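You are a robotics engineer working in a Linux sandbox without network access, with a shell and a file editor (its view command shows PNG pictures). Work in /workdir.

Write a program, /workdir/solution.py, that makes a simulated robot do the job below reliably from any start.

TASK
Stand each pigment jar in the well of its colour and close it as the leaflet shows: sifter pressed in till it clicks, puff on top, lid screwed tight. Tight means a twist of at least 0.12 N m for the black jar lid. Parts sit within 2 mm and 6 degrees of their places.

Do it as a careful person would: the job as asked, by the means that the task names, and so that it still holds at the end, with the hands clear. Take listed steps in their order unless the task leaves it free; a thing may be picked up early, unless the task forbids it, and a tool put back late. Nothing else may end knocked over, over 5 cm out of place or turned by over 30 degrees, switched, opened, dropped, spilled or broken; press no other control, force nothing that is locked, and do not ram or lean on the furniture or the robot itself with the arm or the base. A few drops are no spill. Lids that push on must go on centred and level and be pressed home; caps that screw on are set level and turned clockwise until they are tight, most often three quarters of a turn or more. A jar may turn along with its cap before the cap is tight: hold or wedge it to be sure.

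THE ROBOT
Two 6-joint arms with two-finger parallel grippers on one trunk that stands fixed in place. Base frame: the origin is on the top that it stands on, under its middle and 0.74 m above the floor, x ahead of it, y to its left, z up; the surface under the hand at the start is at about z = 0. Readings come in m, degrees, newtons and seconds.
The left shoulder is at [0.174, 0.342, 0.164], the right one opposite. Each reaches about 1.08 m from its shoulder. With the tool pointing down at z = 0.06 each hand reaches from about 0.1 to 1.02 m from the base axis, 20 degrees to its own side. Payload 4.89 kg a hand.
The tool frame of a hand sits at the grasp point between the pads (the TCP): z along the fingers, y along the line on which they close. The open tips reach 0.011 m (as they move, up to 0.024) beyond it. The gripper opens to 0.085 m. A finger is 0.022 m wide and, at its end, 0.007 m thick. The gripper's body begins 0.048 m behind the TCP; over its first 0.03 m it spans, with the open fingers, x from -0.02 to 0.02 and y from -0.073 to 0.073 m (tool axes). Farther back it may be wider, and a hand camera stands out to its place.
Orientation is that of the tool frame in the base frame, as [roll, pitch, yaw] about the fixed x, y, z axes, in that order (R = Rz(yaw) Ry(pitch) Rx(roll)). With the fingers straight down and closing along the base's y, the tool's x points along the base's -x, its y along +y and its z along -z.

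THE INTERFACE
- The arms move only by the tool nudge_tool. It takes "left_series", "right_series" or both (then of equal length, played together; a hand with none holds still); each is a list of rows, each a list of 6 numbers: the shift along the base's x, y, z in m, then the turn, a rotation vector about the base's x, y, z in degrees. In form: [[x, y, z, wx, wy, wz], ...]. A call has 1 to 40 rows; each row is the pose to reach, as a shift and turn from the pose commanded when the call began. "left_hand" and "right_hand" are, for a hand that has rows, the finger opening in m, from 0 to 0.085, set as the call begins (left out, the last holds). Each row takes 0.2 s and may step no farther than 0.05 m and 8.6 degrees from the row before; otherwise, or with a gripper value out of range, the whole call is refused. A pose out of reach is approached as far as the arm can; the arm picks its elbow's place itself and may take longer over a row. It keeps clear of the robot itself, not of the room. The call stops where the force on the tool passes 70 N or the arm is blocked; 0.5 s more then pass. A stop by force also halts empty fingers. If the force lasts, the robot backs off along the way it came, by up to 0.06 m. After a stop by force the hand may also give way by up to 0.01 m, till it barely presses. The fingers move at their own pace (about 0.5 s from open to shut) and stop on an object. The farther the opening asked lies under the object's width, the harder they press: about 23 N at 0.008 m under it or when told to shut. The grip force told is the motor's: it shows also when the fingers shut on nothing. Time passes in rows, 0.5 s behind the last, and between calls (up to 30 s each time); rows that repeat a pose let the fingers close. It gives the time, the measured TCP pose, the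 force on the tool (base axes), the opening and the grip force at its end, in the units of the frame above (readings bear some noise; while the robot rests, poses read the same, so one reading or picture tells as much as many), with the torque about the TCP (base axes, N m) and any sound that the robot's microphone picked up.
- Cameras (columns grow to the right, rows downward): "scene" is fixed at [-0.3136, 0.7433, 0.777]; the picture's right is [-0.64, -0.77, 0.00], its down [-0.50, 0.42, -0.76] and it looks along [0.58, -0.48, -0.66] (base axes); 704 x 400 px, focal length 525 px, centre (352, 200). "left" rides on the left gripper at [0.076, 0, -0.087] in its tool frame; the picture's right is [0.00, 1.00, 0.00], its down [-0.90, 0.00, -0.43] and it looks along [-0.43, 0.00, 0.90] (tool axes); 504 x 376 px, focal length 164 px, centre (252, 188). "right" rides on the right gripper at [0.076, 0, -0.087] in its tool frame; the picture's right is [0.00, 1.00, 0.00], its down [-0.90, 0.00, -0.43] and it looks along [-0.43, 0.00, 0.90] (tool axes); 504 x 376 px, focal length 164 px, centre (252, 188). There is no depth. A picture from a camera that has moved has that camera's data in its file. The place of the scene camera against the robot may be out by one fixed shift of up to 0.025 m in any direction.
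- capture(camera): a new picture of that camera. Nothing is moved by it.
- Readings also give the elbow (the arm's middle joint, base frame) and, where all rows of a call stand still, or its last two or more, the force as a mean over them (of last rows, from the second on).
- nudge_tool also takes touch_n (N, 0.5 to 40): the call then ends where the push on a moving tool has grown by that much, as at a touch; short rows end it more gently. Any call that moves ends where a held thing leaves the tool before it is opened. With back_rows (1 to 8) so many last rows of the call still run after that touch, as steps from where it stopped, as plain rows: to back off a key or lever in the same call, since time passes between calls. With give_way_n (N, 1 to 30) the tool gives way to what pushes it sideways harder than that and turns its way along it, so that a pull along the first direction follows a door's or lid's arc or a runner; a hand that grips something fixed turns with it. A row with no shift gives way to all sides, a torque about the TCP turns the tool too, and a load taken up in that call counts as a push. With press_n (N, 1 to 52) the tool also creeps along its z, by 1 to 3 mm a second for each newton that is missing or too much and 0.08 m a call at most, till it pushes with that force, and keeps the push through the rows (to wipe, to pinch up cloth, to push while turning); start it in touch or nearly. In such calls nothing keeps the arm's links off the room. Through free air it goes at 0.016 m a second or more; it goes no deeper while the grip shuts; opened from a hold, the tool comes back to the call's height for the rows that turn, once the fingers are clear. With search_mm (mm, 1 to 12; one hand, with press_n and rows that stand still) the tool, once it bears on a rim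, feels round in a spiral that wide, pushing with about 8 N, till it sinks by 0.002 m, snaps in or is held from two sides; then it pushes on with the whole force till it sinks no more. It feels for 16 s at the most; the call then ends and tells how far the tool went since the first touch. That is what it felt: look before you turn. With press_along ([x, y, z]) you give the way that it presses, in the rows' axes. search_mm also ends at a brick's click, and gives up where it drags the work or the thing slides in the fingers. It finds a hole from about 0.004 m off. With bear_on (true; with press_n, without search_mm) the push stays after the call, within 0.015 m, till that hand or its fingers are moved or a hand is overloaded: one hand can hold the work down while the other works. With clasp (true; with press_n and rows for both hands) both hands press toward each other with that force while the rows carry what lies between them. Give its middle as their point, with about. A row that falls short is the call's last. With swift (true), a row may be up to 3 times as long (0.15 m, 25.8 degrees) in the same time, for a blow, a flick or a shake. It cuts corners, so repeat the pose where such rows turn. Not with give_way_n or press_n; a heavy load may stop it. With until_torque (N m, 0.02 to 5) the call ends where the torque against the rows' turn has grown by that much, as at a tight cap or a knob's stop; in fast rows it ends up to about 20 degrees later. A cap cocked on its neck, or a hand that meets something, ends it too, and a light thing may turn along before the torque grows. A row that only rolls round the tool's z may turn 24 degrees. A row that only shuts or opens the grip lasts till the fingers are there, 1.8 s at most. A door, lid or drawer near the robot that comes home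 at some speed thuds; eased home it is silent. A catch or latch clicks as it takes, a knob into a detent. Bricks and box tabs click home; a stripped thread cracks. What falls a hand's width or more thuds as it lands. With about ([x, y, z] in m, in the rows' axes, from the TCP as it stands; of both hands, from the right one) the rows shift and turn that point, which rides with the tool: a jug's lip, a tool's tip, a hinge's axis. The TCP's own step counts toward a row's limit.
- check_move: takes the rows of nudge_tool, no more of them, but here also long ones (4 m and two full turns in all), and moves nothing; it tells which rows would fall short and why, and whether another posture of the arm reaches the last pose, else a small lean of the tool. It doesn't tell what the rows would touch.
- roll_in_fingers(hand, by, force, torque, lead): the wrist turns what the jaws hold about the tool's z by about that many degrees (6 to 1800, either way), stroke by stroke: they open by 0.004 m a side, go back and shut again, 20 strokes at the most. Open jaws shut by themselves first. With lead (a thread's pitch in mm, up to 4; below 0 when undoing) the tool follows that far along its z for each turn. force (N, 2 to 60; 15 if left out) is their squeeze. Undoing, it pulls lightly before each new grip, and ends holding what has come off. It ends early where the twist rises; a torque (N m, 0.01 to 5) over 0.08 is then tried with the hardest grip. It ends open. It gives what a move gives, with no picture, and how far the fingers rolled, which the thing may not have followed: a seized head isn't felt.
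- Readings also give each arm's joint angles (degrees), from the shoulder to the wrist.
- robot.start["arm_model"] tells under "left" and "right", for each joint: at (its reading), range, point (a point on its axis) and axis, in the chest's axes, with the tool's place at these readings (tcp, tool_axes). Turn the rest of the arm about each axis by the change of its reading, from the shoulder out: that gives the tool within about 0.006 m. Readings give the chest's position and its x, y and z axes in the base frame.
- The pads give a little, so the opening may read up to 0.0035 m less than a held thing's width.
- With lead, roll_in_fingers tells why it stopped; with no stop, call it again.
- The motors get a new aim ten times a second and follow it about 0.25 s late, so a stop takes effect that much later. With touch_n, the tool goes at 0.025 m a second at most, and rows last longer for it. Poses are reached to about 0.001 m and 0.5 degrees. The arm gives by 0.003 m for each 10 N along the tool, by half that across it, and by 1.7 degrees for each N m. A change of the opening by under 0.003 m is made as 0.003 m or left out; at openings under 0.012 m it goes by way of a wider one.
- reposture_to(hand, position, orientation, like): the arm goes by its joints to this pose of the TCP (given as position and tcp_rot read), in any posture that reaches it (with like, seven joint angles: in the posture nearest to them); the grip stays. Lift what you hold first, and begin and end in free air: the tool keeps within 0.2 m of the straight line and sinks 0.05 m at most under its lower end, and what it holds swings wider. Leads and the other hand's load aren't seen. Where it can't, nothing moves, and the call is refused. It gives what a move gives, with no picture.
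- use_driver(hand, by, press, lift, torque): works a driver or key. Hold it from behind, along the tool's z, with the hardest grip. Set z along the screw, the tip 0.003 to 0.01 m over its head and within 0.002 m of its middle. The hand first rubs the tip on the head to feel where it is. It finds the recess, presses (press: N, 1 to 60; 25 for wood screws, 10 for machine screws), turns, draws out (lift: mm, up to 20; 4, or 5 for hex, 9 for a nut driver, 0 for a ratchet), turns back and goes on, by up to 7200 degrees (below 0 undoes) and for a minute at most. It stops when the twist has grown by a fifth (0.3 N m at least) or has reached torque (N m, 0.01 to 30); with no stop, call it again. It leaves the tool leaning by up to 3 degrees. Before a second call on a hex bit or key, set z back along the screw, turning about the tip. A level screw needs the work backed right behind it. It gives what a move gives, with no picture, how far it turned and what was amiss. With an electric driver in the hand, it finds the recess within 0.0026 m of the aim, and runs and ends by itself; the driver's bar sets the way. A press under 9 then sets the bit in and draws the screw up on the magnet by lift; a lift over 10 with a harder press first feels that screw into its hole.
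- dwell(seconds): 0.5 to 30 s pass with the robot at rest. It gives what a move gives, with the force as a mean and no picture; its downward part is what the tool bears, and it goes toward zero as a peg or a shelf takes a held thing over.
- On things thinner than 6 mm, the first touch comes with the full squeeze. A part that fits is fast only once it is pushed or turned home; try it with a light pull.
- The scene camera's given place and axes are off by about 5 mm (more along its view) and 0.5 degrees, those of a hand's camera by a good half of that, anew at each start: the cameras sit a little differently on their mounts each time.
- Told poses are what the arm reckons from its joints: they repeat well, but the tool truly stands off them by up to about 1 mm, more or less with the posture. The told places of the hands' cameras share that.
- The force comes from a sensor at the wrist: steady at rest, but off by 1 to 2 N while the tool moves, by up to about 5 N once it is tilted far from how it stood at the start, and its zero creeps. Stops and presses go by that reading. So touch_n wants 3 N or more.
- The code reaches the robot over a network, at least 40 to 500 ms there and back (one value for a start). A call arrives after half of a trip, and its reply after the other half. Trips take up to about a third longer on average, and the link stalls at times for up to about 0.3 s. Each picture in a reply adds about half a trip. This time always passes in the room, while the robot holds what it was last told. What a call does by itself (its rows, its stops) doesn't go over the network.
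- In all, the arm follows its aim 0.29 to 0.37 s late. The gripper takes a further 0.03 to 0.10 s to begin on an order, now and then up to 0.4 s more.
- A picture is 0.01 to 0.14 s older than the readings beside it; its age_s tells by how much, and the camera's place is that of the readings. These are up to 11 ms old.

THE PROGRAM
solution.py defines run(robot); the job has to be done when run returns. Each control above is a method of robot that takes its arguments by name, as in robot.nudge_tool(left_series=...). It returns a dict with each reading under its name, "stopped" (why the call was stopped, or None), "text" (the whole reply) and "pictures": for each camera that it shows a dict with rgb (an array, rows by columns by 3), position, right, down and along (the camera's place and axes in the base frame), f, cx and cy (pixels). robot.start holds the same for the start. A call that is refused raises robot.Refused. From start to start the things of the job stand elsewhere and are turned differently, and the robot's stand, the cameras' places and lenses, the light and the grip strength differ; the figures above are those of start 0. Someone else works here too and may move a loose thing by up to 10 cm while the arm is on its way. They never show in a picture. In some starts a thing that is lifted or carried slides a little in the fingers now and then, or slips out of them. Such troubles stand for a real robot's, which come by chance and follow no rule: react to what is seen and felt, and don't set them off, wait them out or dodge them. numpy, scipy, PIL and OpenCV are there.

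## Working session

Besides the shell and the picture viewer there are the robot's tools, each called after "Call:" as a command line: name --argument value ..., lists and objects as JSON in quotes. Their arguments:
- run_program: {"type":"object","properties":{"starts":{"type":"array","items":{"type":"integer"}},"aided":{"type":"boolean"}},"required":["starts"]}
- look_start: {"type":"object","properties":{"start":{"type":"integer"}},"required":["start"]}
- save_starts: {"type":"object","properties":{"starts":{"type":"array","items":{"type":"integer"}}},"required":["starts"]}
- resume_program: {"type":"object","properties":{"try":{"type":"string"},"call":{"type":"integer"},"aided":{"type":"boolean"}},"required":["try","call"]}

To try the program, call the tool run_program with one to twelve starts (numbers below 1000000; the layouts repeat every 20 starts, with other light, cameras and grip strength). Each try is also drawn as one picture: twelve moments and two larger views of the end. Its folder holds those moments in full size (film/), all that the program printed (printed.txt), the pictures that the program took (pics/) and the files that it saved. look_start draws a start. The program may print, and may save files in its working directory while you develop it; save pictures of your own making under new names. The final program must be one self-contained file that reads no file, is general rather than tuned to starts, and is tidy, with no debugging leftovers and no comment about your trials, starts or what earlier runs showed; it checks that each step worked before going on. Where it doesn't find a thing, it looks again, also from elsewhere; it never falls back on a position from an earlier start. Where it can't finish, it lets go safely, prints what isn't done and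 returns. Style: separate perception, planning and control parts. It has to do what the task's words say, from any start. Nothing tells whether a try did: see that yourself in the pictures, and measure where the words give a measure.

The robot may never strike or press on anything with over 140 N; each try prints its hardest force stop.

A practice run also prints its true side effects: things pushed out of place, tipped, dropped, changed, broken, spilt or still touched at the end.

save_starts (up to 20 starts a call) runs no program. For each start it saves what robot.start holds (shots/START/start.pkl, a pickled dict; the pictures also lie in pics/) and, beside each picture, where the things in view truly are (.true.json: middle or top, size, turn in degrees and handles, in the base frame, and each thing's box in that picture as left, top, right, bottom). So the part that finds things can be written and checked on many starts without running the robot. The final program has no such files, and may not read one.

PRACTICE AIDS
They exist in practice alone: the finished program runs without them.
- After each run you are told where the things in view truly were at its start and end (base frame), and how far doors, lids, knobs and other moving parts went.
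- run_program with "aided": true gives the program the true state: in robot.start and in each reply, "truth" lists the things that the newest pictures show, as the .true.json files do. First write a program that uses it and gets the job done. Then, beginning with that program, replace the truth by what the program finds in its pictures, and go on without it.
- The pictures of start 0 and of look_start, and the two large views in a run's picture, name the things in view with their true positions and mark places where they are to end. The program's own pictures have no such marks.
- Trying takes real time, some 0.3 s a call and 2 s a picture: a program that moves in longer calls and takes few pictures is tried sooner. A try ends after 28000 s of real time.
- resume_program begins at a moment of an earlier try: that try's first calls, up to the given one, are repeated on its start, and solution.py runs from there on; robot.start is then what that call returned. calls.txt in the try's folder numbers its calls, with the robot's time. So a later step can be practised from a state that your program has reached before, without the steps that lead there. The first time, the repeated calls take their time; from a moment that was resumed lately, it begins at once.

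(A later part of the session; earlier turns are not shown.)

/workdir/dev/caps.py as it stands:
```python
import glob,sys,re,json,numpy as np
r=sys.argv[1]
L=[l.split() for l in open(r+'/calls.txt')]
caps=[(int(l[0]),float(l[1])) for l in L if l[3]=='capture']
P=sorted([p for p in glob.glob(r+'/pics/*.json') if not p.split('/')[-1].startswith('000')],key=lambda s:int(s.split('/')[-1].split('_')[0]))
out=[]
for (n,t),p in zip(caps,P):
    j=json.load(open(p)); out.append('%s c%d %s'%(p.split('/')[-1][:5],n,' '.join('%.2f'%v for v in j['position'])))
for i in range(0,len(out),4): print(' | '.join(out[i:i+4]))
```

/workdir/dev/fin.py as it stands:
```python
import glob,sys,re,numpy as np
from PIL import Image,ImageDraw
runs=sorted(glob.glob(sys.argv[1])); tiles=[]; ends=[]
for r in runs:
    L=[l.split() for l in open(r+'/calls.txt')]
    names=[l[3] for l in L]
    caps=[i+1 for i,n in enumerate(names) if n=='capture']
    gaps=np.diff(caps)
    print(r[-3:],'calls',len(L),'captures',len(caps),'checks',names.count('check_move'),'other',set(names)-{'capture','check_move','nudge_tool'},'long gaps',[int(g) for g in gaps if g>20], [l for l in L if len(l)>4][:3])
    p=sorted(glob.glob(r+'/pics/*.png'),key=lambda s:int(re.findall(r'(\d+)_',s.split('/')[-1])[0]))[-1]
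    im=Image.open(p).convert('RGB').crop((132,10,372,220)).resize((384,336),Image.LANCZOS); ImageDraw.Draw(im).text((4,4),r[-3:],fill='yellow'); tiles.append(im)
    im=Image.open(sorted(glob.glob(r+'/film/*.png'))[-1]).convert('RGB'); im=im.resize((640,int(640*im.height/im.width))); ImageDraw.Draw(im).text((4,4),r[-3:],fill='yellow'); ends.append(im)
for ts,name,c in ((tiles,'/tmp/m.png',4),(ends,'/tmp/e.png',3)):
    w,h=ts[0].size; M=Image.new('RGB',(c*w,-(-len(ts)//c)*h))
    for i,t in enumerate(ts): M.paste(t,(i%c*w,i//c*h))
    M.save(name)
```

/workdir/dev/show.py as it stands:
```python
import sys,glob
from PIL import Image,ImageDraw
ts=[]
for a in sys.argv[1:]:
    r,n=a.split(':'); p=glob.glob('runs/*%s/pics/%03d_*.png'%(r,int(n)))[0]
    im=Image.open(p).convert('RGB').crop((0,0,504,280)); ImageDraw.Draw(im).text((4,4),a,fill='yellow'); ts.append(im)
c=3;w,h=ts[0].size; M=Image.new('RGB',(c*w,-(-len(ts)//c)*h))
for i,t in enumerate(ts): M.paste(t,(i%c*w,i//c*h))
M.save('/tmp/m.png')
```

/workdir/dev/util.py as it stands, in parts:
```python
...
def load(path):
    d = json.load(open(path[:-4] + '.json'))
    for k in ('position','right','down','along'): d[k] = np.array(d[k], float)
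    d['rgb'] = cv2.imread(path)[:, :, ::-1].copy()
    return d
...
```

Call:
run_program --starts '[230,231,232,233,234,235,236,237,238,239]' --aided false

```text
start 230: the program ran to its end; ended at 1520 s after 756 calls; force stops 0; side effects: none; picture: runs/024_start230/film.png
truly, at the start (base frame, m): jar block middle [0.221, 0.161, 0.01], turned 7.0 degrees; red pigment jar middle [0.331, 0.5, 0.018], turned -87.0 degrees; sponge puff middle [0.375, -0.024, 0.012], turned -84.0 degrees; yellow pigment jar middle [0.267, 0.534, 0.018], turned -87.0 degrees; sponge puff middle [0.383, -0.099, 0.012], turned -84.0 degrees; teal pigment jar middle [0.335, 0.425, 0.018], turned -87.0 degrees; sponge puff middle [0.391, -0.173, 0.012], turned -84.0 degrees; purple pigment jar middle [0.275, 0.385, 0.018], turned -87.0 degrees; sponge puff middle [0.441, -0.055, 0.012], turned -84.0 degrees; pink pigment jar middle [0.271, 0.46, 0.018], turned -87.0 degrees; sponge puff middle [0.449, -0.129, 0.012], turned -84.0 degrees; white sifter middle [0.397, 0.541, 0.009], turned -87.0 degrees; black jar lid middle [0.246, -0.038, 0.015], turned -84.0 degrees; white sifter middle [0.401, 0.466, 0.009], turned -87.0 degrees; black jar lid middle [0.254, -0.113, 0.015], turned -84.0 degrees; white sifter middle [0.405, 0.391, 0.009], turned -87.0 degrees
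truly, at the end (base frame, m): jar block middle [0.222, 0.161, 0.01], turned 7.0 degrees; red pigment jar middle [0.156, 0.185, 0.024], turned -85.0 degrees; yellow pigment jar middle [0.218, 0.192, 0.024], turned -85.0 degrees; teal pigment jar middle [0.28, 0.2, 0.024], turned -85.0 degrees; purple pigment jar middle [0.195, 0.127, 0.024], turned -175.0 degrees; pink pigment jar middle [0.256, 0.134, 0.024], turned -85.0 degrees; black jar lid middle [0.156, 0.185, 0.039], turned -66.0 degrees; black jar lid middle [0.28, 0.2, 0.039], turned -33.0 degrees; black jar lid middle [0.256, 0.134, 0.039], turned -56.0 degrees; black jar lid middle [0.218, 0.192, 0.039], turned -71.0 degrees; black jar lid middle [0.195, 0.127, 0.039], turned -70.0 degrees; right pigment jar tray middle [0.345, -0.103, 0.007], turned -84.0 degrees
All five jars stand in their wells, closed tight.

start 231: the program ran to its end; ended at 1508 s after 772 calls; force stops 0; side effects: none; picture: runs/024_start231/film.png
truly, at the start (base frame, m): jar block middle [0.327, 0.182, 0.01], turned 119.0 degrees; red pigment jar middle [0.313, 0.502, 0.018], turned -94.0 degrees; sponge puff middle [0.38, -0.027, 0.012], turned -90.0 degrees; yellow pigment jar middle [0.254, 0.544, 0.018], turned -94.0 degrees; sponge puff middle [0.379, -0.102, 0.012], turned -90.0 degrees; teal pigment jar middle [0.308, 0.427, 0.018], turned -94.0 degrees; sponge puff middle [0.379, -0.177, 0.012], turned -90.0 degrees; purple pigment jar middle [0.243, 0.394, 0.018], turned -94.0 degrees; sponge puff middle [0.442, -0.065, 0.012], turned -90.0 degrees; pink pigment jar middle [0.249, 0.469, 0.018], turned -94.0 degrees; sponge puff middle [0.441, -0.14, 0.012], turned -90.0 degrees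; white sifter middle [0.383, 0.534, 0.009], turned -94.0 degrees; black jar lid middle [0.25, -0.026, 0.015], turned -90.0 degrees; white sifter middle [0.378, 0.46, 0.009], turned -94.0 degrees; black jar lid middle [0.249, -0.101, 0.015], turned -90.0 degrees; white sifter middle [0.373, 0.385, 0.009], turned -94.0 degrees
truly, at the end (base frame, m): jar block middle [0.327, 0.182, 0.01], turned 118.0 degrees; red pigment jar middle [0.329, 0.113, 0.024], turned 116.0 degrees; yellow pigment jar middle [0.3, 0.167, 0.024], turned 116.0 degrees; teal pigment jar middle [0.27, 0.222, 0.024], turned -64.0 degrees; sponge puff middle [0.34, 0.224, 0.043], turned -65.0 degrees; purple pigment jar middle [0.369, 0.169, 0.024], turned -154.0 degrees; pink pigment jar middle [0.34, 0.224, 0.024], turned -64.0 degrees; black jar lid middle [0.34, 0.224, 0.039], turned -77.0 degrees; black jar lid middle [0.3, 0.167, 0.039], turned -62.0 degrees; black jar lid middle [0.369, 0.169, 0.039], turned -47.0 degrees; white sifter middle [0.34, 0.224, 0.038], turned -157.0 degrees; black jar lid middle [0.329, 0.113, 0.039], turned -78.0 degrees; black jar lid middle [0.27, 0.222, 0.039], turned -48.0 degrees; right pigment jar tray middle [0.341, -0.102, 0.007], turned -90.0 degrees
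All five jars stand in their wells, closed tight.

start 232: the program ran to its end; ended at 1335 s after 750 calls; force stops 0; side effects: none; picture: runs/024_start232/film.png
truly, at the start (base frame, m): jar block middle [0.367, 0.171, 0.01], turned 38.0 degrees; red pigment jar middle [0.321, 0.525, 0.018], turned -96.0 degrees; sponge puff middle [0.382, -0.044, 0.012], turned -85.0 degrees; yellow pigment jar middle [0.264, 0.569, 0.018], turned -96.0 degrees; sponge puff middle [0.389, -0.119, 0.012], turned -85.0 degrees; teal pigment jar middle [0.313, 0.451, 0.018], turned -96.0 degrees; sponge puff middle [0.396, -0.193, 0.012], turned -85.0 degrees; purple pigment jar middle [0.248, 0.42, 0.018], turned -96.0 degrees; sponge puff middle [0.447, -0.076, 0.012], turned -85.0 degrees; pink pigment jar middle [0.256, 0.495, 0.018], turned -96.0 degrees; sponge puff middle [0.454, -0.151, 0.012], turned -85.0 degrees; white sifter middle [0.393, 0.555, 0.009], turned -96.0 degrees; black jar lid middle [0.253, -0.056, 0.015], turned -85.0 degrees; white sifter middle [0.385, 0.481, 0.009], turned -96.0 degrees; black jar lid middle [0.259, -0.13, 0.015], turned -85.0 degrees; white sifter middle [0.377, 0.406, 0.009], turned -96.0 degrees
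truly, at the end (base frame, m): jar block middle [0.367, 0.171, 0.01], turned 37.0 degrees; red pigment jar middle [0.299, 0.158, 0.024], turned 126.0 degrees; yellow pigment jar middle [0.348, 0.196, 0.024], turned 125.0 degrees; teal pigment jar middle [0.398, 0.233, 0.024], turned -145.0 degrees; purple pigment jar middle [0.361, 0.127, 0.024], turned -145.0 degrees; pink pigment jar middle [0.411, 0.165, 0.024], turned -145.0 degrees; black jar lid middle [0.299, 0.158, 0.039], turned -57.0 degrees; black jar lid middle [0.398, 0.233, 0.039], turned -42.0 degrees; black jar lid middle [0.411, 0.165, 0.039], turned -42.0 degrees; black jar lid middle [0.348, 0.196, 0.039], turned -57.0 degrees; black jar lid middle [0.361, 0.127, 0.039], turned -57.0 degrees; folded peach t-shirt middle [0.355, 1.048, 0.031], turned -89.0 degrees; right pigment jar tray middle [0.351, -0.122, 0.007], turned -85.0 degrees
All five jars stand in their wells, closed tight.

start 233: the program ran to its end; ended at 1371 s after 760 calls; force stops 0; side effects: none; picture: runs/024_start233/film.png
truly, at the start (base frame, m): jar block middle [0.384, 0.186, 0.01], turned 142.0 degrees; red pigment jar middle [0.339, 0.503, 0.018], turned -91.0 degrees; sponge puff middle [0.384, -0.026, 0.012], turned -93.0 degrees; yellow pigment jar middle [0.278, 0.541, 0.018], turned -91.0 degrees; sponge puff middle [0.381, -0.101, 0.012], turned -93.0 degrees; teal pigment jar middle [0.338, 0.428, 0.018], turned -91.0 degrees; sponge puff middle [0.378, -0.176, 0.012], turned -93.0 degrees; purple pigment jar middle [0.276, 0.391, 0.018], turned -91.0 degrees; sponge puff middle [0.445, -0.066, 0.012], turned -93.0 degrees; pink pigment jar middle [0.277, 0.466, 0.018],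 turned -91.0 degrees; sponge puff middle [0.441, -0.141, 0.012], turned -93.0 degrees; white sifter middle [0.408, 0.54, 0.009], turned -91.0 degrees; black jar lid middle [0.255, -0.02, 0.015], turned -93.0 degrees; white sifter middle [0.407, 0.465, 0.009], turned -91.0 degrees; black jar lid middle [0.251, -0.095, 0.015], turned -93.0 degrees; white sifter middle [0.406, 0.39, 0.009], turned -91.0 degrees
truly, at the end (base frame, m): jar block middle [0.384, 0.186, 0.01], turned 142.0 degrees; red pigment jar middle [0.413, 0.123, 0.024], turned -130.0 degrees; yellow pigment jar middle [0.365, 0.161, 0.024], turned 140.0 degrees; teal pigment jar middle [0.316, 0.199, 0.024], turned -130.0 degrees; purple pigment jar middle [0.427, 0.191, 0.024], turned -130.0 degrees; pink pigment jar middle [0.378, 0.229, 0.024], turned -130.0 degrees; black jar lid middle [0.316, 0.199, 0.039], turned -64.0 degrees; black jar lid middle [0.365, 0.161, 0.039], turned -50.0 degrees; black jar lid middle [0.378, 0.229, 0.039], turned -49.0 degrees; black jar lid middle [0.413, 0.123, 0.039], turned -80.0 degrees; black jar lid middle [0.427, 0.191, 0.039], turned -50.0 degrees; folded peach t-shirt middle [0.355, 1.048, 0.031], turned -89.0 degrees; folded peach t-shirt middle [0.358, 1.052, 0.01], turned -91.0 degrees; right pigment jar tray middle [0.343, -0.099, 0.007], turned -93.0 degrees
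All five jars stand in their wells, closed tight.

start 234: the program ran to its end; ended at 1339 s after 754 calls; force stops 0; side effects: none; picture: runs/024_start234/film.png
truly, at the start (base frame, m): jar block middle [0.208, 0.072, 0.01], turned 104.0 degrees; red pigment jar middle [0.262, 0.393, 0.018], turned -91.0 degrees; sponge puff middle [0.35, -0.138, 0.012], turned -93.0 degrees; yellow pigment jar middle [0.2, 0.432, 0.018], turned -91.0 degrees; sponge puff middle [0.346, -0.213, 0.012], turned -93.0 degrees; teal pigment jar middle [0.26, 0.318, 0.018], turned -91.0 degrees; sponge puff middle [0.342, -0.288, 0.012], turned -93.0 degrees; purple pigment jar middle [0.198, 0.282, 0.018], turned -91.0 degrees; sponge puff middle [0.41, -0.179, 0.012], turned -93.0 degrees; pink pigment jar middle [0.199, 0.357, 0.018], turned -91.0 degrees; sponge puff middle [0.406, -0.253, 0.012], turned -93.0 degrees; white sifter middle [0.33, 0.43, 0.009], turned -91.0 degrees; black jar lid middle [0.22, -0.131, 0.015], turned -93.0 degrees; white sifter middle [0.329, 0.355, 0.009], turned -91.0 degrees; black jar lid middle [0.216, -0.206, 0.015], turned -93.0 degrees; white sifter middle [0.328, 0.28, 0.009], turned -91.0 degrees
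truly, at the end (base frame, m): jar block middle [0.208, 0.072, 0.01], turned 104.0 degrees; red pigment jar middle [0.193, 0.005, 0.024], turned -168.0 degrees; sponge puff middle [0.193, 0.005, 0.043], turned -111.0 degrees; yellow pigment jar middle [0.178, 0.065, 0.024], turned -168.0 degrees; sponge puff middle [0.178, 0.064, 0.043], turned -80.0 degrees; teal pigment jar middle [0.163, 0.125, 0.024], turned -168.0 degrees; purple pigment jar middle [0.246, 0.049, 0.024], turned -168.0 degrees; sponge puff middle [0.163, 0.125, 0.043], turned -97.0 degrees; pink pigment jar middle [0.231, 0.11, 0.024], turned -168.0 degrees; white sifter middle [0.231, 0.11, 0.038], turned -168.0 degrees; white sifter middle [0.178, 0.065, 0.038], turned -152.0 degrees; white sifter middle [0.193, 0.005, 0.038], turned -153.0 degrees; white sifter middle [0.246, 0.049, 0.038], turned 162.0 degrees; black jar lid middle [0.178, 0.065, 0.039], turned -65.0 degrees; white sifter middle [0.163, 0.125, 0.038], turned 177.0 degrees; right pigment jar tray middle [0.308, -0.211, 0.007], turned -93.0 degrees
All five jars stand in their wells, closed tight.

start 235: the program ran to its end; ended at 1358 s after 777 calls; force stops 0; side effects: none; picture: runs/024_start235/film.png
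truly, at the start (base frame, m): jar block middle [0.312, 0.18, 0.01], turned -10.0 degrees; red pigment jar middle [0.327, 0.498, 0.018], turned -90.0 degrees; sponge puff middle [0.373, -0.026, 0.012], turned -87.0 degrees; yellow pigment jar middle [0.265, 0.535, 0.018], turned -90.0 degrees; sponge puff middle [0.377, -0.1, 0.012], turned -87.0 degrees; teal pigment jar middle [0.327, 0.423, 0.018], turned -90.0 degrees; sponge puff middle [0.381, -0.175, 0.012], turned -87.0 degrees; purple pigment jar middle [0.265, 0.385, 0.018], turned -90.0 degrees; sponge puff middle [0.437, -0.06, 0.012], turned -87.0 degrees; pink pigment jar middle [0.265, 0.46, 0.018], turned -90.0 degrees; sponge puff middle [0.441, -0.135, 0.012], turned -87.0 degrees; white sifter middle [0.395, 0.535, 0.009], turned -90.0 degrees; black jar lid middle [0.243, -0.032, 0.015], turned -87.0 degrees; white sifter middle [0.395, 0.46, 0.009], turned -90.0 degrees; black jar lid middle [0.247, -0.107, 0.015], turned -87.0 degrees; white sifter middle [0.395, 0.385, 0.009], turned -90.0 degrees
truly, at the end (base frame, m): jar block middle [0.312, 0.18, 0.01], turned -10.0 degrees; red pigment jar middle [0.256, 0.221, 0.024], turned -102.0 degrees; yellow pigment jar middle [0.318, 0.21, 0.024], turned -102.0 degrees; teal pigment jar middle [0.379, 0.2, 0.024], turned -102.0 degrees; purple pigment jar middle [0.276, 0.155, 0.024], turned -102.0 degrees; pink pigment jar middle [0.337, 0.144, 0.024], turned -102.0 degrees; black jar lid middle [0.256, 0.221, 0.039], turned -60.0 degrees; black jar lid middle [0.379, 0.2, 0.039], turned -44.0 degrees; black jar lid middle [0.337, 0.144, 0.039], turned -59.0 degrees; black jar lid middle [0.318, 0.21, 0.039], turned -59.0 degrees; black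 jar lid middle [0.276, 0.155, 0.039], turned -59.0 degrees; folded peach t-shirt middle [0.355, 1.048, 0.031], turned -89.0 degrees; folded peach t-shirt middle [0.358, 1.052, 0.01], turned -91.0 degrees; right pigment jar tray middle [0.339, -0.102, 0.007], turned -87.0 degrees
All five jars stand in their wells, closed tight.

start 236: the program ran to its end; ended at 1359 s after 782 calls; force stops 0; side effects: none; picture: runs/024_start236/film.png
truly, at the start (base frame, m): jar block middle [0.285, 0.191, 0.01], turned 62.0 degrees; red pigment jar middle [0.336, 0.515, 0.018], turned -90.0 degrees; sponge puff middle [0.388, -0.033, 0.012], turned -96.0 degrees; yellow pigment jar middle [0.275, 0.552, 0.018], turned -90.0 degrees; sponge puff middle [0.38, -0.108, 0.012], turned -96.0 degrees; teal pigment jar middle [0.336, 0.44, 0.018], turned -90.0 degrees; sponge puff middle [0.371, -0.182, 0.012], turned -96.0 degrees; purple pigment jar middle [0.274, 0.402, 0.018], turned -90.0 degrees; sponge puff middle [0.446, -0.077, 0.012], turned -96.0 degrees; pink pigment jar middle [0.274, 0.477, 0.018], turned -90.0 degrees; sponge puff middle [0.437, -0.152, 0.012], turned -96.0 degrees; white sifter middle [0.405, 0.552, 0.009], turned -90.0 degrees; black jar lid middle [0.259, -0.018, 0.015], turned -96.0 degrees; white sifter middle [0.404, 0.477, 0.009], turned -90.0 degrees; black jar lid middle [0.251, -0.093, 0.015], turned -96.0 degrees; white sifter middle [0.404, 0.402, 0.009], turned -90.0 degrees
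truly, at the end (base frame, m): jar block middle [0.285, 0.191, 0.01], turned 62.0 degrees; red pigment jar middle [0.229, 0.151, 0.024], turned 150.0 degrees; yellow pigment jar middle [0.258, 0.206, 0.024], turned 150.0 degrees; teal pigment jar middle [0.287, 0.26, 0.024], turned -120.0 degrees; purple pigment jar middle [0.298, 0.149, 0.024], turned -120.0 degrees; pink pigment jar middle [0.327, 0.204, 0.024], turned -30.0 degrees; black jar lid middle [0.229, 0.151, 0.039], turned -84.0 degrees; black jar lid middle [0.287, 0.26, 0.039], turned -38.0 degrees; black jar lid middle [0.327, 0.204, 0.039], turned -54.0 degrees; black jar lid middle [0.258, 0.206, 0.039], turned -68.0 degrees; black jar lid middle [0.298, 0.149, 0.039], turned -69.0 degrees; right pigment jar tray middle [0.342, -0.103, 0.007], turned -96.0 degrees
All five jars stand in their wells, closed tight.

start 237: the program ran to its end; ended at 1286 s after 746 calls; force stops 0; side effects: none; picture: runs/024_start237/film.png
truly, at the start (base frame, m): jar block middle [0.288, 0.168, 0.01], turned -39.0 degrees; red pigment jar middle [0.32, 0.514, 0.018], turned -90.0 degrees; sponge puff middle [0.398, -0.036, 0.012], turned -90.0 degrees; yellow pigment jar middle [0.258, 0.552, 0.018], turned -90.0 degrees; sponge puff middle [0.398, -0.111, 0.012], turned -90.0 degrees; teal pigment jar middle [0.32, 0.439, 0.018], turned -90.0 degrees; sponge puff middle [0.398, -0.186, 0.012], turned -90.0 degrees; purple pigment jar middle [0.258, 0.402, 0.018], turned -90.0 degrees; sponge puff middle [0.46, -0.074, 0.012], turned -90.0 degrees; pink pigment jar middle [0.258, 0.477, 0.018], turned -90.0 degrees; sponge puff middle [0.46, -0.149, 0.012], turned -90.0 degrees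; white sifter middle [0.388, 0.552, 0.009], turned -90.0 degrees; black jar lid middle [0.268, -0.036, 0.015], turned -90.0 degrees; white sifter middle [0.388, 0.477, 0.009], turned -90.0 degrees; black jar lid middle [0.268, -0.111, 0.015], turned -90.0 degrees; white sifter middle [0.388, 0.402, 0.009], turned -90.0 degrees
truly, at the end (base frame, m): jar block middle [0.288, 0.168, 0.01], turned -39.0 degrees; red pigment jar middle [0.26, 0.232, 0.024], turned 139.0 degrees; yellow pigment jar middle [0.308, 0.192, 0.024], turned 139.0 degrees; teal pigment jar middle [0.356, 0.153, 0.024], turned -131.0 degrees; purple pigment jar middle [0.244, 0.164, 0.024], turned -131.0 degrees; pink pigment jar middle [0.292, 0.125, 0.024], turned -131.0 degrees; black jar lid middle [0.26, 0.232, 0.039], turned -62.0 degrees; black jar lid middle [0.356, 0.153, 0.039], turned -62.0 degrees; black jar lid middle [0.292, 0.125, 0.039], turned -62.0 degrees; black jar lid middle [0.308, 0.192, 0.039], turned -62.0 degrees; black jar lid middle [0.244, 0.164, 0.039], turned -77.0 degrees; folded peach t-shirt middle [0.355, 1.048, 0.031], turned -89.0 degrees; folded peach t-shirt middle [0.358, 1.052, 0.01], turned -91.0 degrees; right pigment jar tray middle [0.36, -0.111, 0.007], turned -90.0 degrees
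All five jars stand in their wells, closed tight.

start 238: the program ran to its end; ended at 1456 s after 759 calls; force stops 0; side effects: none; picture: runs/024_start238/film.png
truly, at the start (base frame, m): jar block middle [0.258, 0.189, 0.01], turned 162.0 degrees; red pigment jar middle [0.31, 0.494, 0.018], turned -92.0 degrees; sponge puff middle [0.402, -0.049, 0.012], turned -89.0 degrees; yellow pigment jar middle [0.249, 0.533, 0.018], turned -92.0 degrees; sponge puff middle [0.403, -0.124, 0.012], turned -89.0 degrees; teal pigment jar middle [0.308, 0.419, 0.018], turned -92.0 degrees; sponge puff middle [0.404, -0.199, 0.012], turned -89.0 degrees; purple pigment jar middle [0.245, 0.383, 0.018], turned -92.0 degrees; sponge puff middle [0.464, -0.086, 0.012], turned -89.0 degrees; pink pigment jar middle [0.247, 0.458, 0.018], turned -92.0 degrees; sponge puff middle [0.465, -0.161, 0.012], turned -89.0 degrees; white sifter middle [0.379, 0.529, 0.009], turned -92.0 degrees; black jar lid middle [0.272, -0.05, 0.015], turned -89.0 degrees; white sifter middle [0.377, 0.454, 0.009], turned -92.0 degrees; black jar lid middle [0.273, -0.125, 0.015], turned -89.0 degrees; white sifter middle [0.375, 0.379, 0.009], turned -92.0 degrees
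truly, at the end (base frame, m): jar block middle [0.258, 0.189, 0.01], turned 162.0 degrees; red pigment jar middle [0.307, 0.14, 0.024], turned 160.0 degrees; yellow pigment jar middle [0.248, 0.159, 0.024], turned -110.0 degrees; teal pigment jar middle [0.189, 0.178, 0.024], turned -110.0 degrees; purple pigment jar middle [0.297, 0.209, 0.024], turned -110.0 degrees; pink pigment jar middle [0.238, 0.228, 0.024], turned -110.0 degrees; black jar lid middle [0.307, 0.14, 0.039], turned -77.0 degrees; black jar lid middle [0.189, 0.178, 0.039], turned -62.0 degrees; black jar lid middle [0.238, 0.228, 0.039], turned -46.0 degrees; black jar lid middle [0.248, 0.159, 0.039], turned -77.0 degrees; black jar lid middle [0.297, 0.209, 0.039], turned -47.0 degrees; right pigment jar tray middle [0.365, -0.124, 0.007], turned -89.0 degrees
All five jars stand in their wells, closed tight.

start 239: the program ran to its end; ended at 1364 s after 770 calls; force stops 0; side effects: none; picture: runs/024_start239/film.png
truly, at the start (base frame, m): jar block middle [0.288, 0.1, 0.01], turned -159.0 degrees; red pigment jar middle [0.314, 0.399, 0.018], turned -87.0 degrees; sponge puff middle [0.384, -0.126, 0.012], turned -94.0 degrees; yellow pigment jar middle [0.25, 0.433, 0.018], turned -87.0 degrees; sponge puff middle [0.379, -0.2, 0.012], turned -94.0 degrees; teal pigment jar middle [0.318, 0.324, 0.018], turned -87.0 degrees; sponge puff middle [0.373, -0.275, 0.012], turned -94.0 degrees; purple pigment jar middle [0.258, 0.284, 0.018], turned -87.0 degrees; sponge puff middle [0.443, -0.167, 0.012], turned -94.0 degrees; pink pigment jar middle [0.254, 0.359, 0.018], turned -87.0 degrees; sponge puff middle [0.438, -0.242, 0.012], turned -94.0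 degrees; white sifter middle [0.38, 0.44, 0.009], turned -87.0 degrees; black jar lid middle [0.255, -0.116, 0.015], turned -94.0 degrees; white sifter middle [0.384, 0.365, 0.009], turned -87.0 degrees; black jar lid middle [0.249, -0.191, 0.015], turned -94.0 degrees; white sifter middle [0.387, 0.29, 0.009], turned -87.0 degrees
truly, at the end (base frame, m): jar block middle [0.288, 0.1, 0.01], turned -159.0 degrees; red pigment jar middle [0.357, 0.093, 0.024], turned -161.0 degrees; sponge puff middle [0.357, 0.093, 0.043], turned -78.0 degrees; yellow pigment jar middle [0.299, 0.071, 0.024], turned -161.0 degrees; sponge puff middle [0.241, 0.049, 0.043], turned -98.0 degrees; teal pigment jar middle [0.241, 0.049, 0.024], turned -161.0 degrees; sponge puff middle [0.249, 0.118, 0.043], turned -31.0 degrees; purple pigment jar middle [0.306, 0.14, 0.024], turned -161.0 degrees; sponge puff middle [0.3, 0.071, 0.043], turned -24.0 degrees; pink pigment jar middle [0.248, 0.118, 0.024], turned -161.0 degrees; white sifter middle [0.248, 0.118, 0.038], turned -149.0 degrees; black jar lid middle [0.357, 0.093, 0.039], turned -81.0 degrees; white sifter middle [0.241, 0.049, 0.038], turned -134.0 degrees; black jar lid middle [0.241, 0.049, 0.039], turned -62.0 degrees; white sifter middle [0.299, 0.071, 0.038], turned -119.0 degrees; black jar lid middle [0.248, 0.118, 0.039], turned -36.0 degrees
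All five jars stand in their wells, closed tight.
```

```bash
cd /workdir; python dev/fin.py 'runs/024_*'; python dev/odd.py 'runs/024_*' | cut -c1-600; cat dev/odd.py
```

```text
230 calls 756 captures 115 checks 123 other set() long gaps [53, 43, 34, 44, 42] []
231 calls 772 captures 118 checks 126 other set() long gaps [38, 50, 45, 42, 43] []
232 calls 750 captures 114 checks 124 other set() long gaps [43, 39, 42, 41, 44] []
233 calls 760 captures 118 checks 126 other set() long gaps [41, 39, 46, 42, 41] []
234 calls 754 captures 114 checks 126 other set() long gaps [44, 39, 42, 43, 40] []
235 calls 777 captures 115 checks 123 other set() long gaps [40, 40, 42, 41, 74] []
236 calls 782 captures 119 checks 128 other set() long gaps [43, 42, 47, 42, 41] []
237 calls 746 captures 114 checks 122 other set() long gaps [41, 43, 41, 41, 40] []
238 calls 759 captures 116 checks 127 other set() long gaps [41, 41, 42, 41, 42] []
239 calls 770 captures 118 checks 126 other set() long gaps [43, 40, 35, 52, 43] []
230 039->046_l(3n 0.31 0.19 0.26) 072->075_l(1n 0.32 0.46 0.26)
231 039->046_l(3n 0.31 0.19 0.26) 072->075_l(1n 0.32 0.46 0.26) 152->155_l(1n 0.31 0.13 0.26) 751->759_r(5n 0.32 -0.13 0.26)
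232 039->046_l(3n 0.31 0.19 0.26) 071->074_l(1n 0.32 0.46 0.26)
233 039->046_l(3n 0.31 0.19 0.26) 071->074_l(1n 0.32 0.46 0.26)
234 040->047_l(3n 0.31 0.19 0.26) 072->075_l(1n 0.32 0.46 0.26) 438->442_r(2n 0.33 -0.16 0.26)
235 039->046_l(3n 0.31 0.19 0.26) 071->074_l(1n 0.32 0.46 0.26)
236 039->046_l(3n 0.31 0.19 0.26) 071->073_l(1n 0.32 0.46 0.26) 190->204_l(10n 0.30 0.16 0.26)
237 038->045_l(3n 0.31 0.19 0.26) 069->072_l(1n 0.32 0.46 0.26)
238 039->046_l(3n 0.31 0.19 0.26) 072->075_l(1n 0.32 0.46 0.26)
239 039->046_l(3n 0.31 0.19 0.26) 071->074_l(1n 0.32 0.46 0.26)
"""Lists the captures of a clean-build run compactly: gap in calls and camera place; marks high (lookout) views."""
import glob,sys,json
for r in sorted(glob.glob(sys.argv[1])):
    L=[l.split() for l in open(r+'/calls.txt')]
    caps=[int(l[0]) for l in L if l[3]=='capture']
    P=sorted([p for p in glob.glob(r+'/pics/*.json') if not p.split('/')[-1].startswith('000')],key=lambda s:int(s.split('/')[-1].split('_')[0]))
    X=[json.load(open(p))['position'] for p in P]; out=[]
    for i in range(1,len(P)):
        n=sum(l[3]=='nudge_tool' for l in L[caps[i-1]:caps[i]])
        if i>17 and ((X[i][2]>0.225 and X[i][1]<0.4) or 7<n<30) or (i<=18 and i>8 and X[i][2]>0.25):
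            out.append('%s->%s(%dn %.2f %.2f %.2f)'%(P[i-1].split('/')[-1][:3],P[i].split('/')[-1][:5],n,*X[i]))
    print(r[-3:],' '.join(out))
```

View /tmp/e.png

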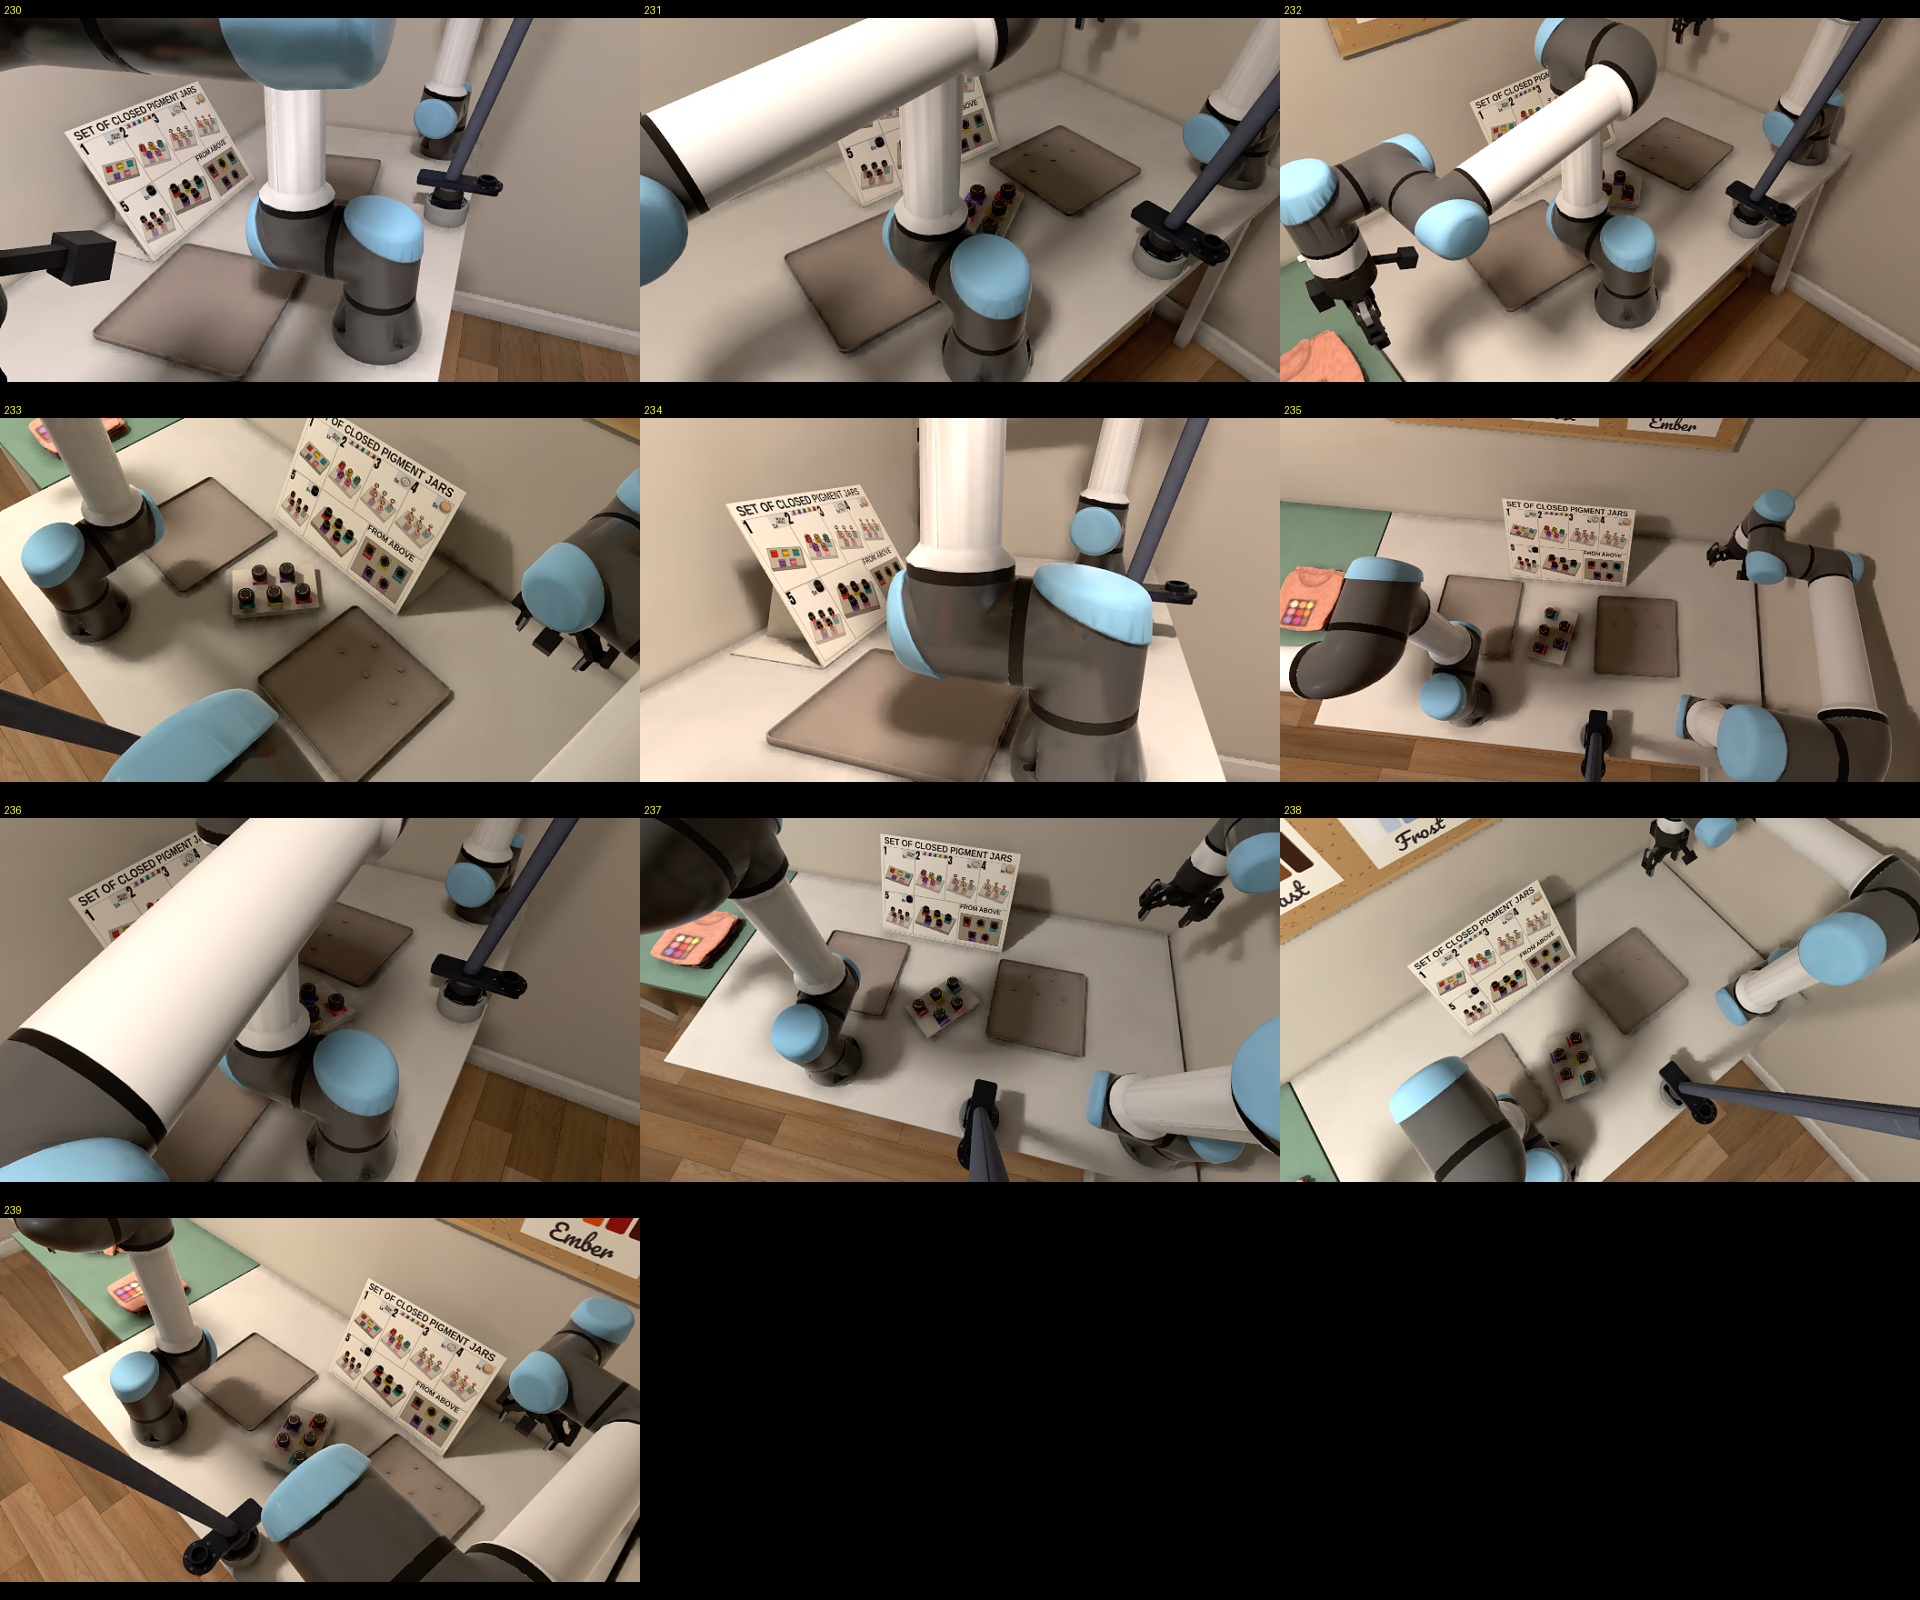

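View /tmp/m.png

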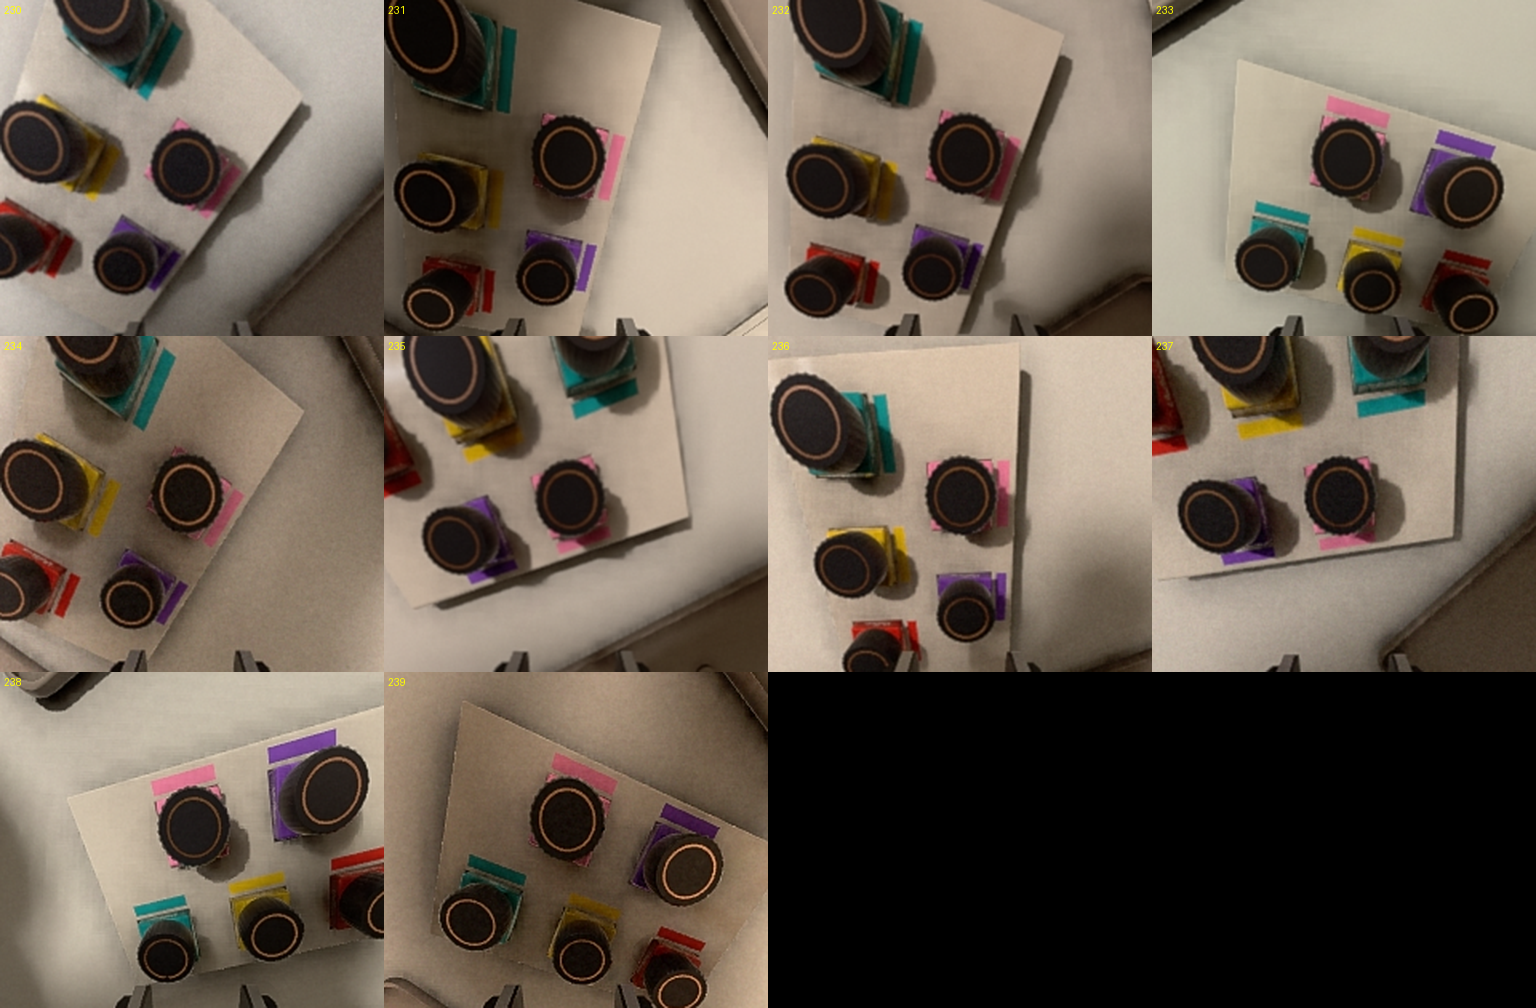

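```bash
cd /workdir && python - <<'E'
import glob,json
for r in sorted(glob.glob('runs/024_*')):
    L=[l.split() for l in open(r+'/calls.txt')]
    caps=[int(l[0]) for l in L if l[3]=='capture']
    P=sorted([p for p in glob.glob(r+'/pics/*.json') if not p.split('/')[-1].startswith('000')],key=lambda s:int(s.split('/')[-1].split('_')[0]))
    X=[json.load(open(p))['position'] for p in P]; out=[]
    for i in range(18,len(P)):
        n=sum(l[3]=='nudge_tool' for l in L[caps[i-1]:caps[i]])
        tag='H' if X[i][2]>0.225 else ''
        out.append(f"{n}{tag}" + (f"[{P[i].split('/')[-1][:3]}]" if tag else ''))
    print(r[-3:],' '.join(out))
E
```

```text
230 1 1 5 5 2H[103] 1 1 5 5 2 1 5 5 2H[155] 1 1 5 5 2 1 5 5 1 1 5 5 1 5 1 5 5 1 5 1 5 5 1 5 1 5 5 1 5 1 5 5 1 5 1 5 5 2 1 5 5 1 1 5 5 1 1 5 5 1 1 5 5 2 1 5 5 1 51 2 1 5 5 1 41 2 1 5 5 1 32 2 1 5 5 1 42 2 1 5 5 1 40
231 1 1 5 5 2 1 5 5 2 1 5 5 2H[152] 1H[155] 1 1 5 5 2 1 5 5 1 1 5 5 1 5 1 5 5 1 5 1 5 5 1 5 1 3 1 5 5 1 5 1 5 5 1 5 1 5 5 2 1 5 6 1 1 5 5 1 1 5 5 1 1 5 5 2 1 5 5 1 36 2 1 5 5 1 48 2 1 5 5 1 43 2 1 5 5 1 40 5H[759] 1 1 5 5 1 41
232 1 1 5 5 2 1 5 5 2 1 5 5 2H[151] 1 1 5 5 2 1 5 5 1 1 5 5 1 5 1 5 5 1 5 1 5 5 1 5 1 5 5 1 5 1 5 5 1 5 1 5 5 2 1 5 5 1 1 5 6 1 1 5 6 1 1 5 5 2 1 5 5 1 41 2 1 5 5 1 37 2 1 5 5 1 40 2 1 5 5 1 39 2 1 5 5 1 42
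233 1 1 5 5 2H[103] 1 1 5 5 2 1 5 5 2H[155] 1 1 3H[167] 1 1 5 5 2 1 5 5 1 1 5 5 1 5 1 5 5 1 5 1 5 5 1 5 1 5 5 1 5 1 5 5 1 5 1 5 5 2 1 5 5 1 1 5 5 1 1 5 5 1 1 5 5 2 1 5 5 1 39 2 1 5 5 1 37 2 1 5 5 1 44 2 1 5 5 1 40 2 1 5 5 1 39
234 1 1 5 5 2 1 5 5 2 1 5 5 2 1 5 5 2 1 5 5 1 1 5 5 1 5 1 5 5 1 5 1 5 5 1 5 1 5 5 1 5 1 5 5 1 5 1 5 5 2 1 5 5 1 1 5 5 5 1 5 5 2H[442] 1 1 5 5 2 1 5 5 1 42 2 1 5 5 1 37 2 1 5 5 1 40 2 1 5 5 1 41 2 1 5 5 1 38
235 1 1 5 5 2H[103] 1 1 5 5 2 1 5 5 2H[154] 1 1 5 5 2 1 5 5 1 1 5 5 1 5 1 5 5 1 5 1 5 5 1 5 1 5 5 1 5 1 5 5 1 5 1 5 5 2 1 5 5 1 1 5 5 1 1 5 5 1 1 5 5 2 1 5 5 1 38 2 1 5 5 1 38 2 1 5 5 1 40 2 1 5 5 1 39 2 1 5 5 1 72
236 1 1 5 6 2 1 5 5 2 1 5 5 2H[152] 1 1 5 5 2 1 5 10H[204] 1 1 1 5 5 1 1 5 5 1 5 1 5 5 1 5 1 5 5 1 5 1 5 5 1 5 1 5 5 1 5 1 5 5 2 1 5 5 1 1 5 5 1 1 5 5 1 1 5 5 2 1 5 5 1 41 2 1 5 5 1 40 2 1 5 5 1 45 2 1 5 5 1 40 2 1 5 5 1 39
237 1 1 5 5 2 1 5 5 2 1 5 5 2H[148] 1 1 5 5 2 1 5 5 1 1 5 5 1 5 1 5 5 1 5 1 5 5 1 5 1 5 5 1 5 1 5 5 1 5 1 5 5 2 1 5 5 1 1 5 6 1 1 5 5 2 1 5 6 2 1 5 5 1 39 2 1 5 5 1 41 2 1 5 5 1 39 2 1 5 5 1 39 2 1 5 5 1 38
238 1 1 3H[088] 1 1 5 5 2 1 5 5 2 1 5 6 2 1 5 5 2 1 5 5 1 1 5 5 1 5 1 5 5 1 6 1 5 5 1 5 1 5 5 1 5 1 5 5 1 5 1 5 5 2 1 5 5 1 1 5 5 1 1 5 6 1 1 5 6 2 1 5 5 1 39 2 1 5 5 1 39 2 1 5 5 1 40 2 1 5 5 1 39 2 1 5 5 1 40
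239 1 1 5 5 2H[102] 1 1 3H[114] 1 1 5 5 2 1 5 5 2H[165] 1 1 5 5 2 1 5 5 1 1 5 5 1 5 1 5 5 1 5 1 5 5 1 5 1 5 5 1 5 1 5 5 1 5 1 5 6 2 1 5 6 1 1 5 6 5 1 5 5 1 1 5 5 2 1 5 5 1 41 2 1 5 5 1 38 2 1 5 5 1 33 2 1 5 5 1 50 2 1 5 5 1 41
```

```bash
cd /workdir && for s in 231 233 236 238 239; do echo -n "$s: "; ls runs/024_start$s/pics | grep png | cut -c1-3 | awk -v s=$s '{n=$1+0} (s==231 && ((n>=145&&n<=165)||(n>=285&&n<=320))) || (s==233&&n>=155&&n<=180)||(s==236&&n>=178&&n<=235)||(s==238&&n>=75&&n<=100)||(s==239&&n>=100&&n<=125){printf "%s ",$1}'; echo; done
```

```text
231: 147 152 155 160 162 287 296 298 304 306 314 
233: 155 160 162 167 172 174 
236: 180 182 190 204 208 212 214 222 230 234 
238: 075 080 082 088 093 095 
239: 102 106 109 114 119 121 
```

```bash
cd /workdir && python dev/show.py 024_start231:298 024_start231:304 024_start231:306 024_start233:160 024_start233:162 024_start233:167 024_start238:80 024_start238:82 024_start238:88 024_start239:106 024_start239:109 024_start239:114 024_start236:190 024_start236:204 024_start236:230; python dev/caps.py runs/024_start236 | tr '|' '\n' | awk '{n=$1+0} n>=180 && n<=210'
```

```text
 180_l c151 0.27 0.48 0.19
182_l c153 0.22 0.48 0.17 
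 190_l c160 0.33 0.20 0.19 
 204_l c172 0.30 0.16 0.26 
 208_l c176 0.33 0.20 0.18
```

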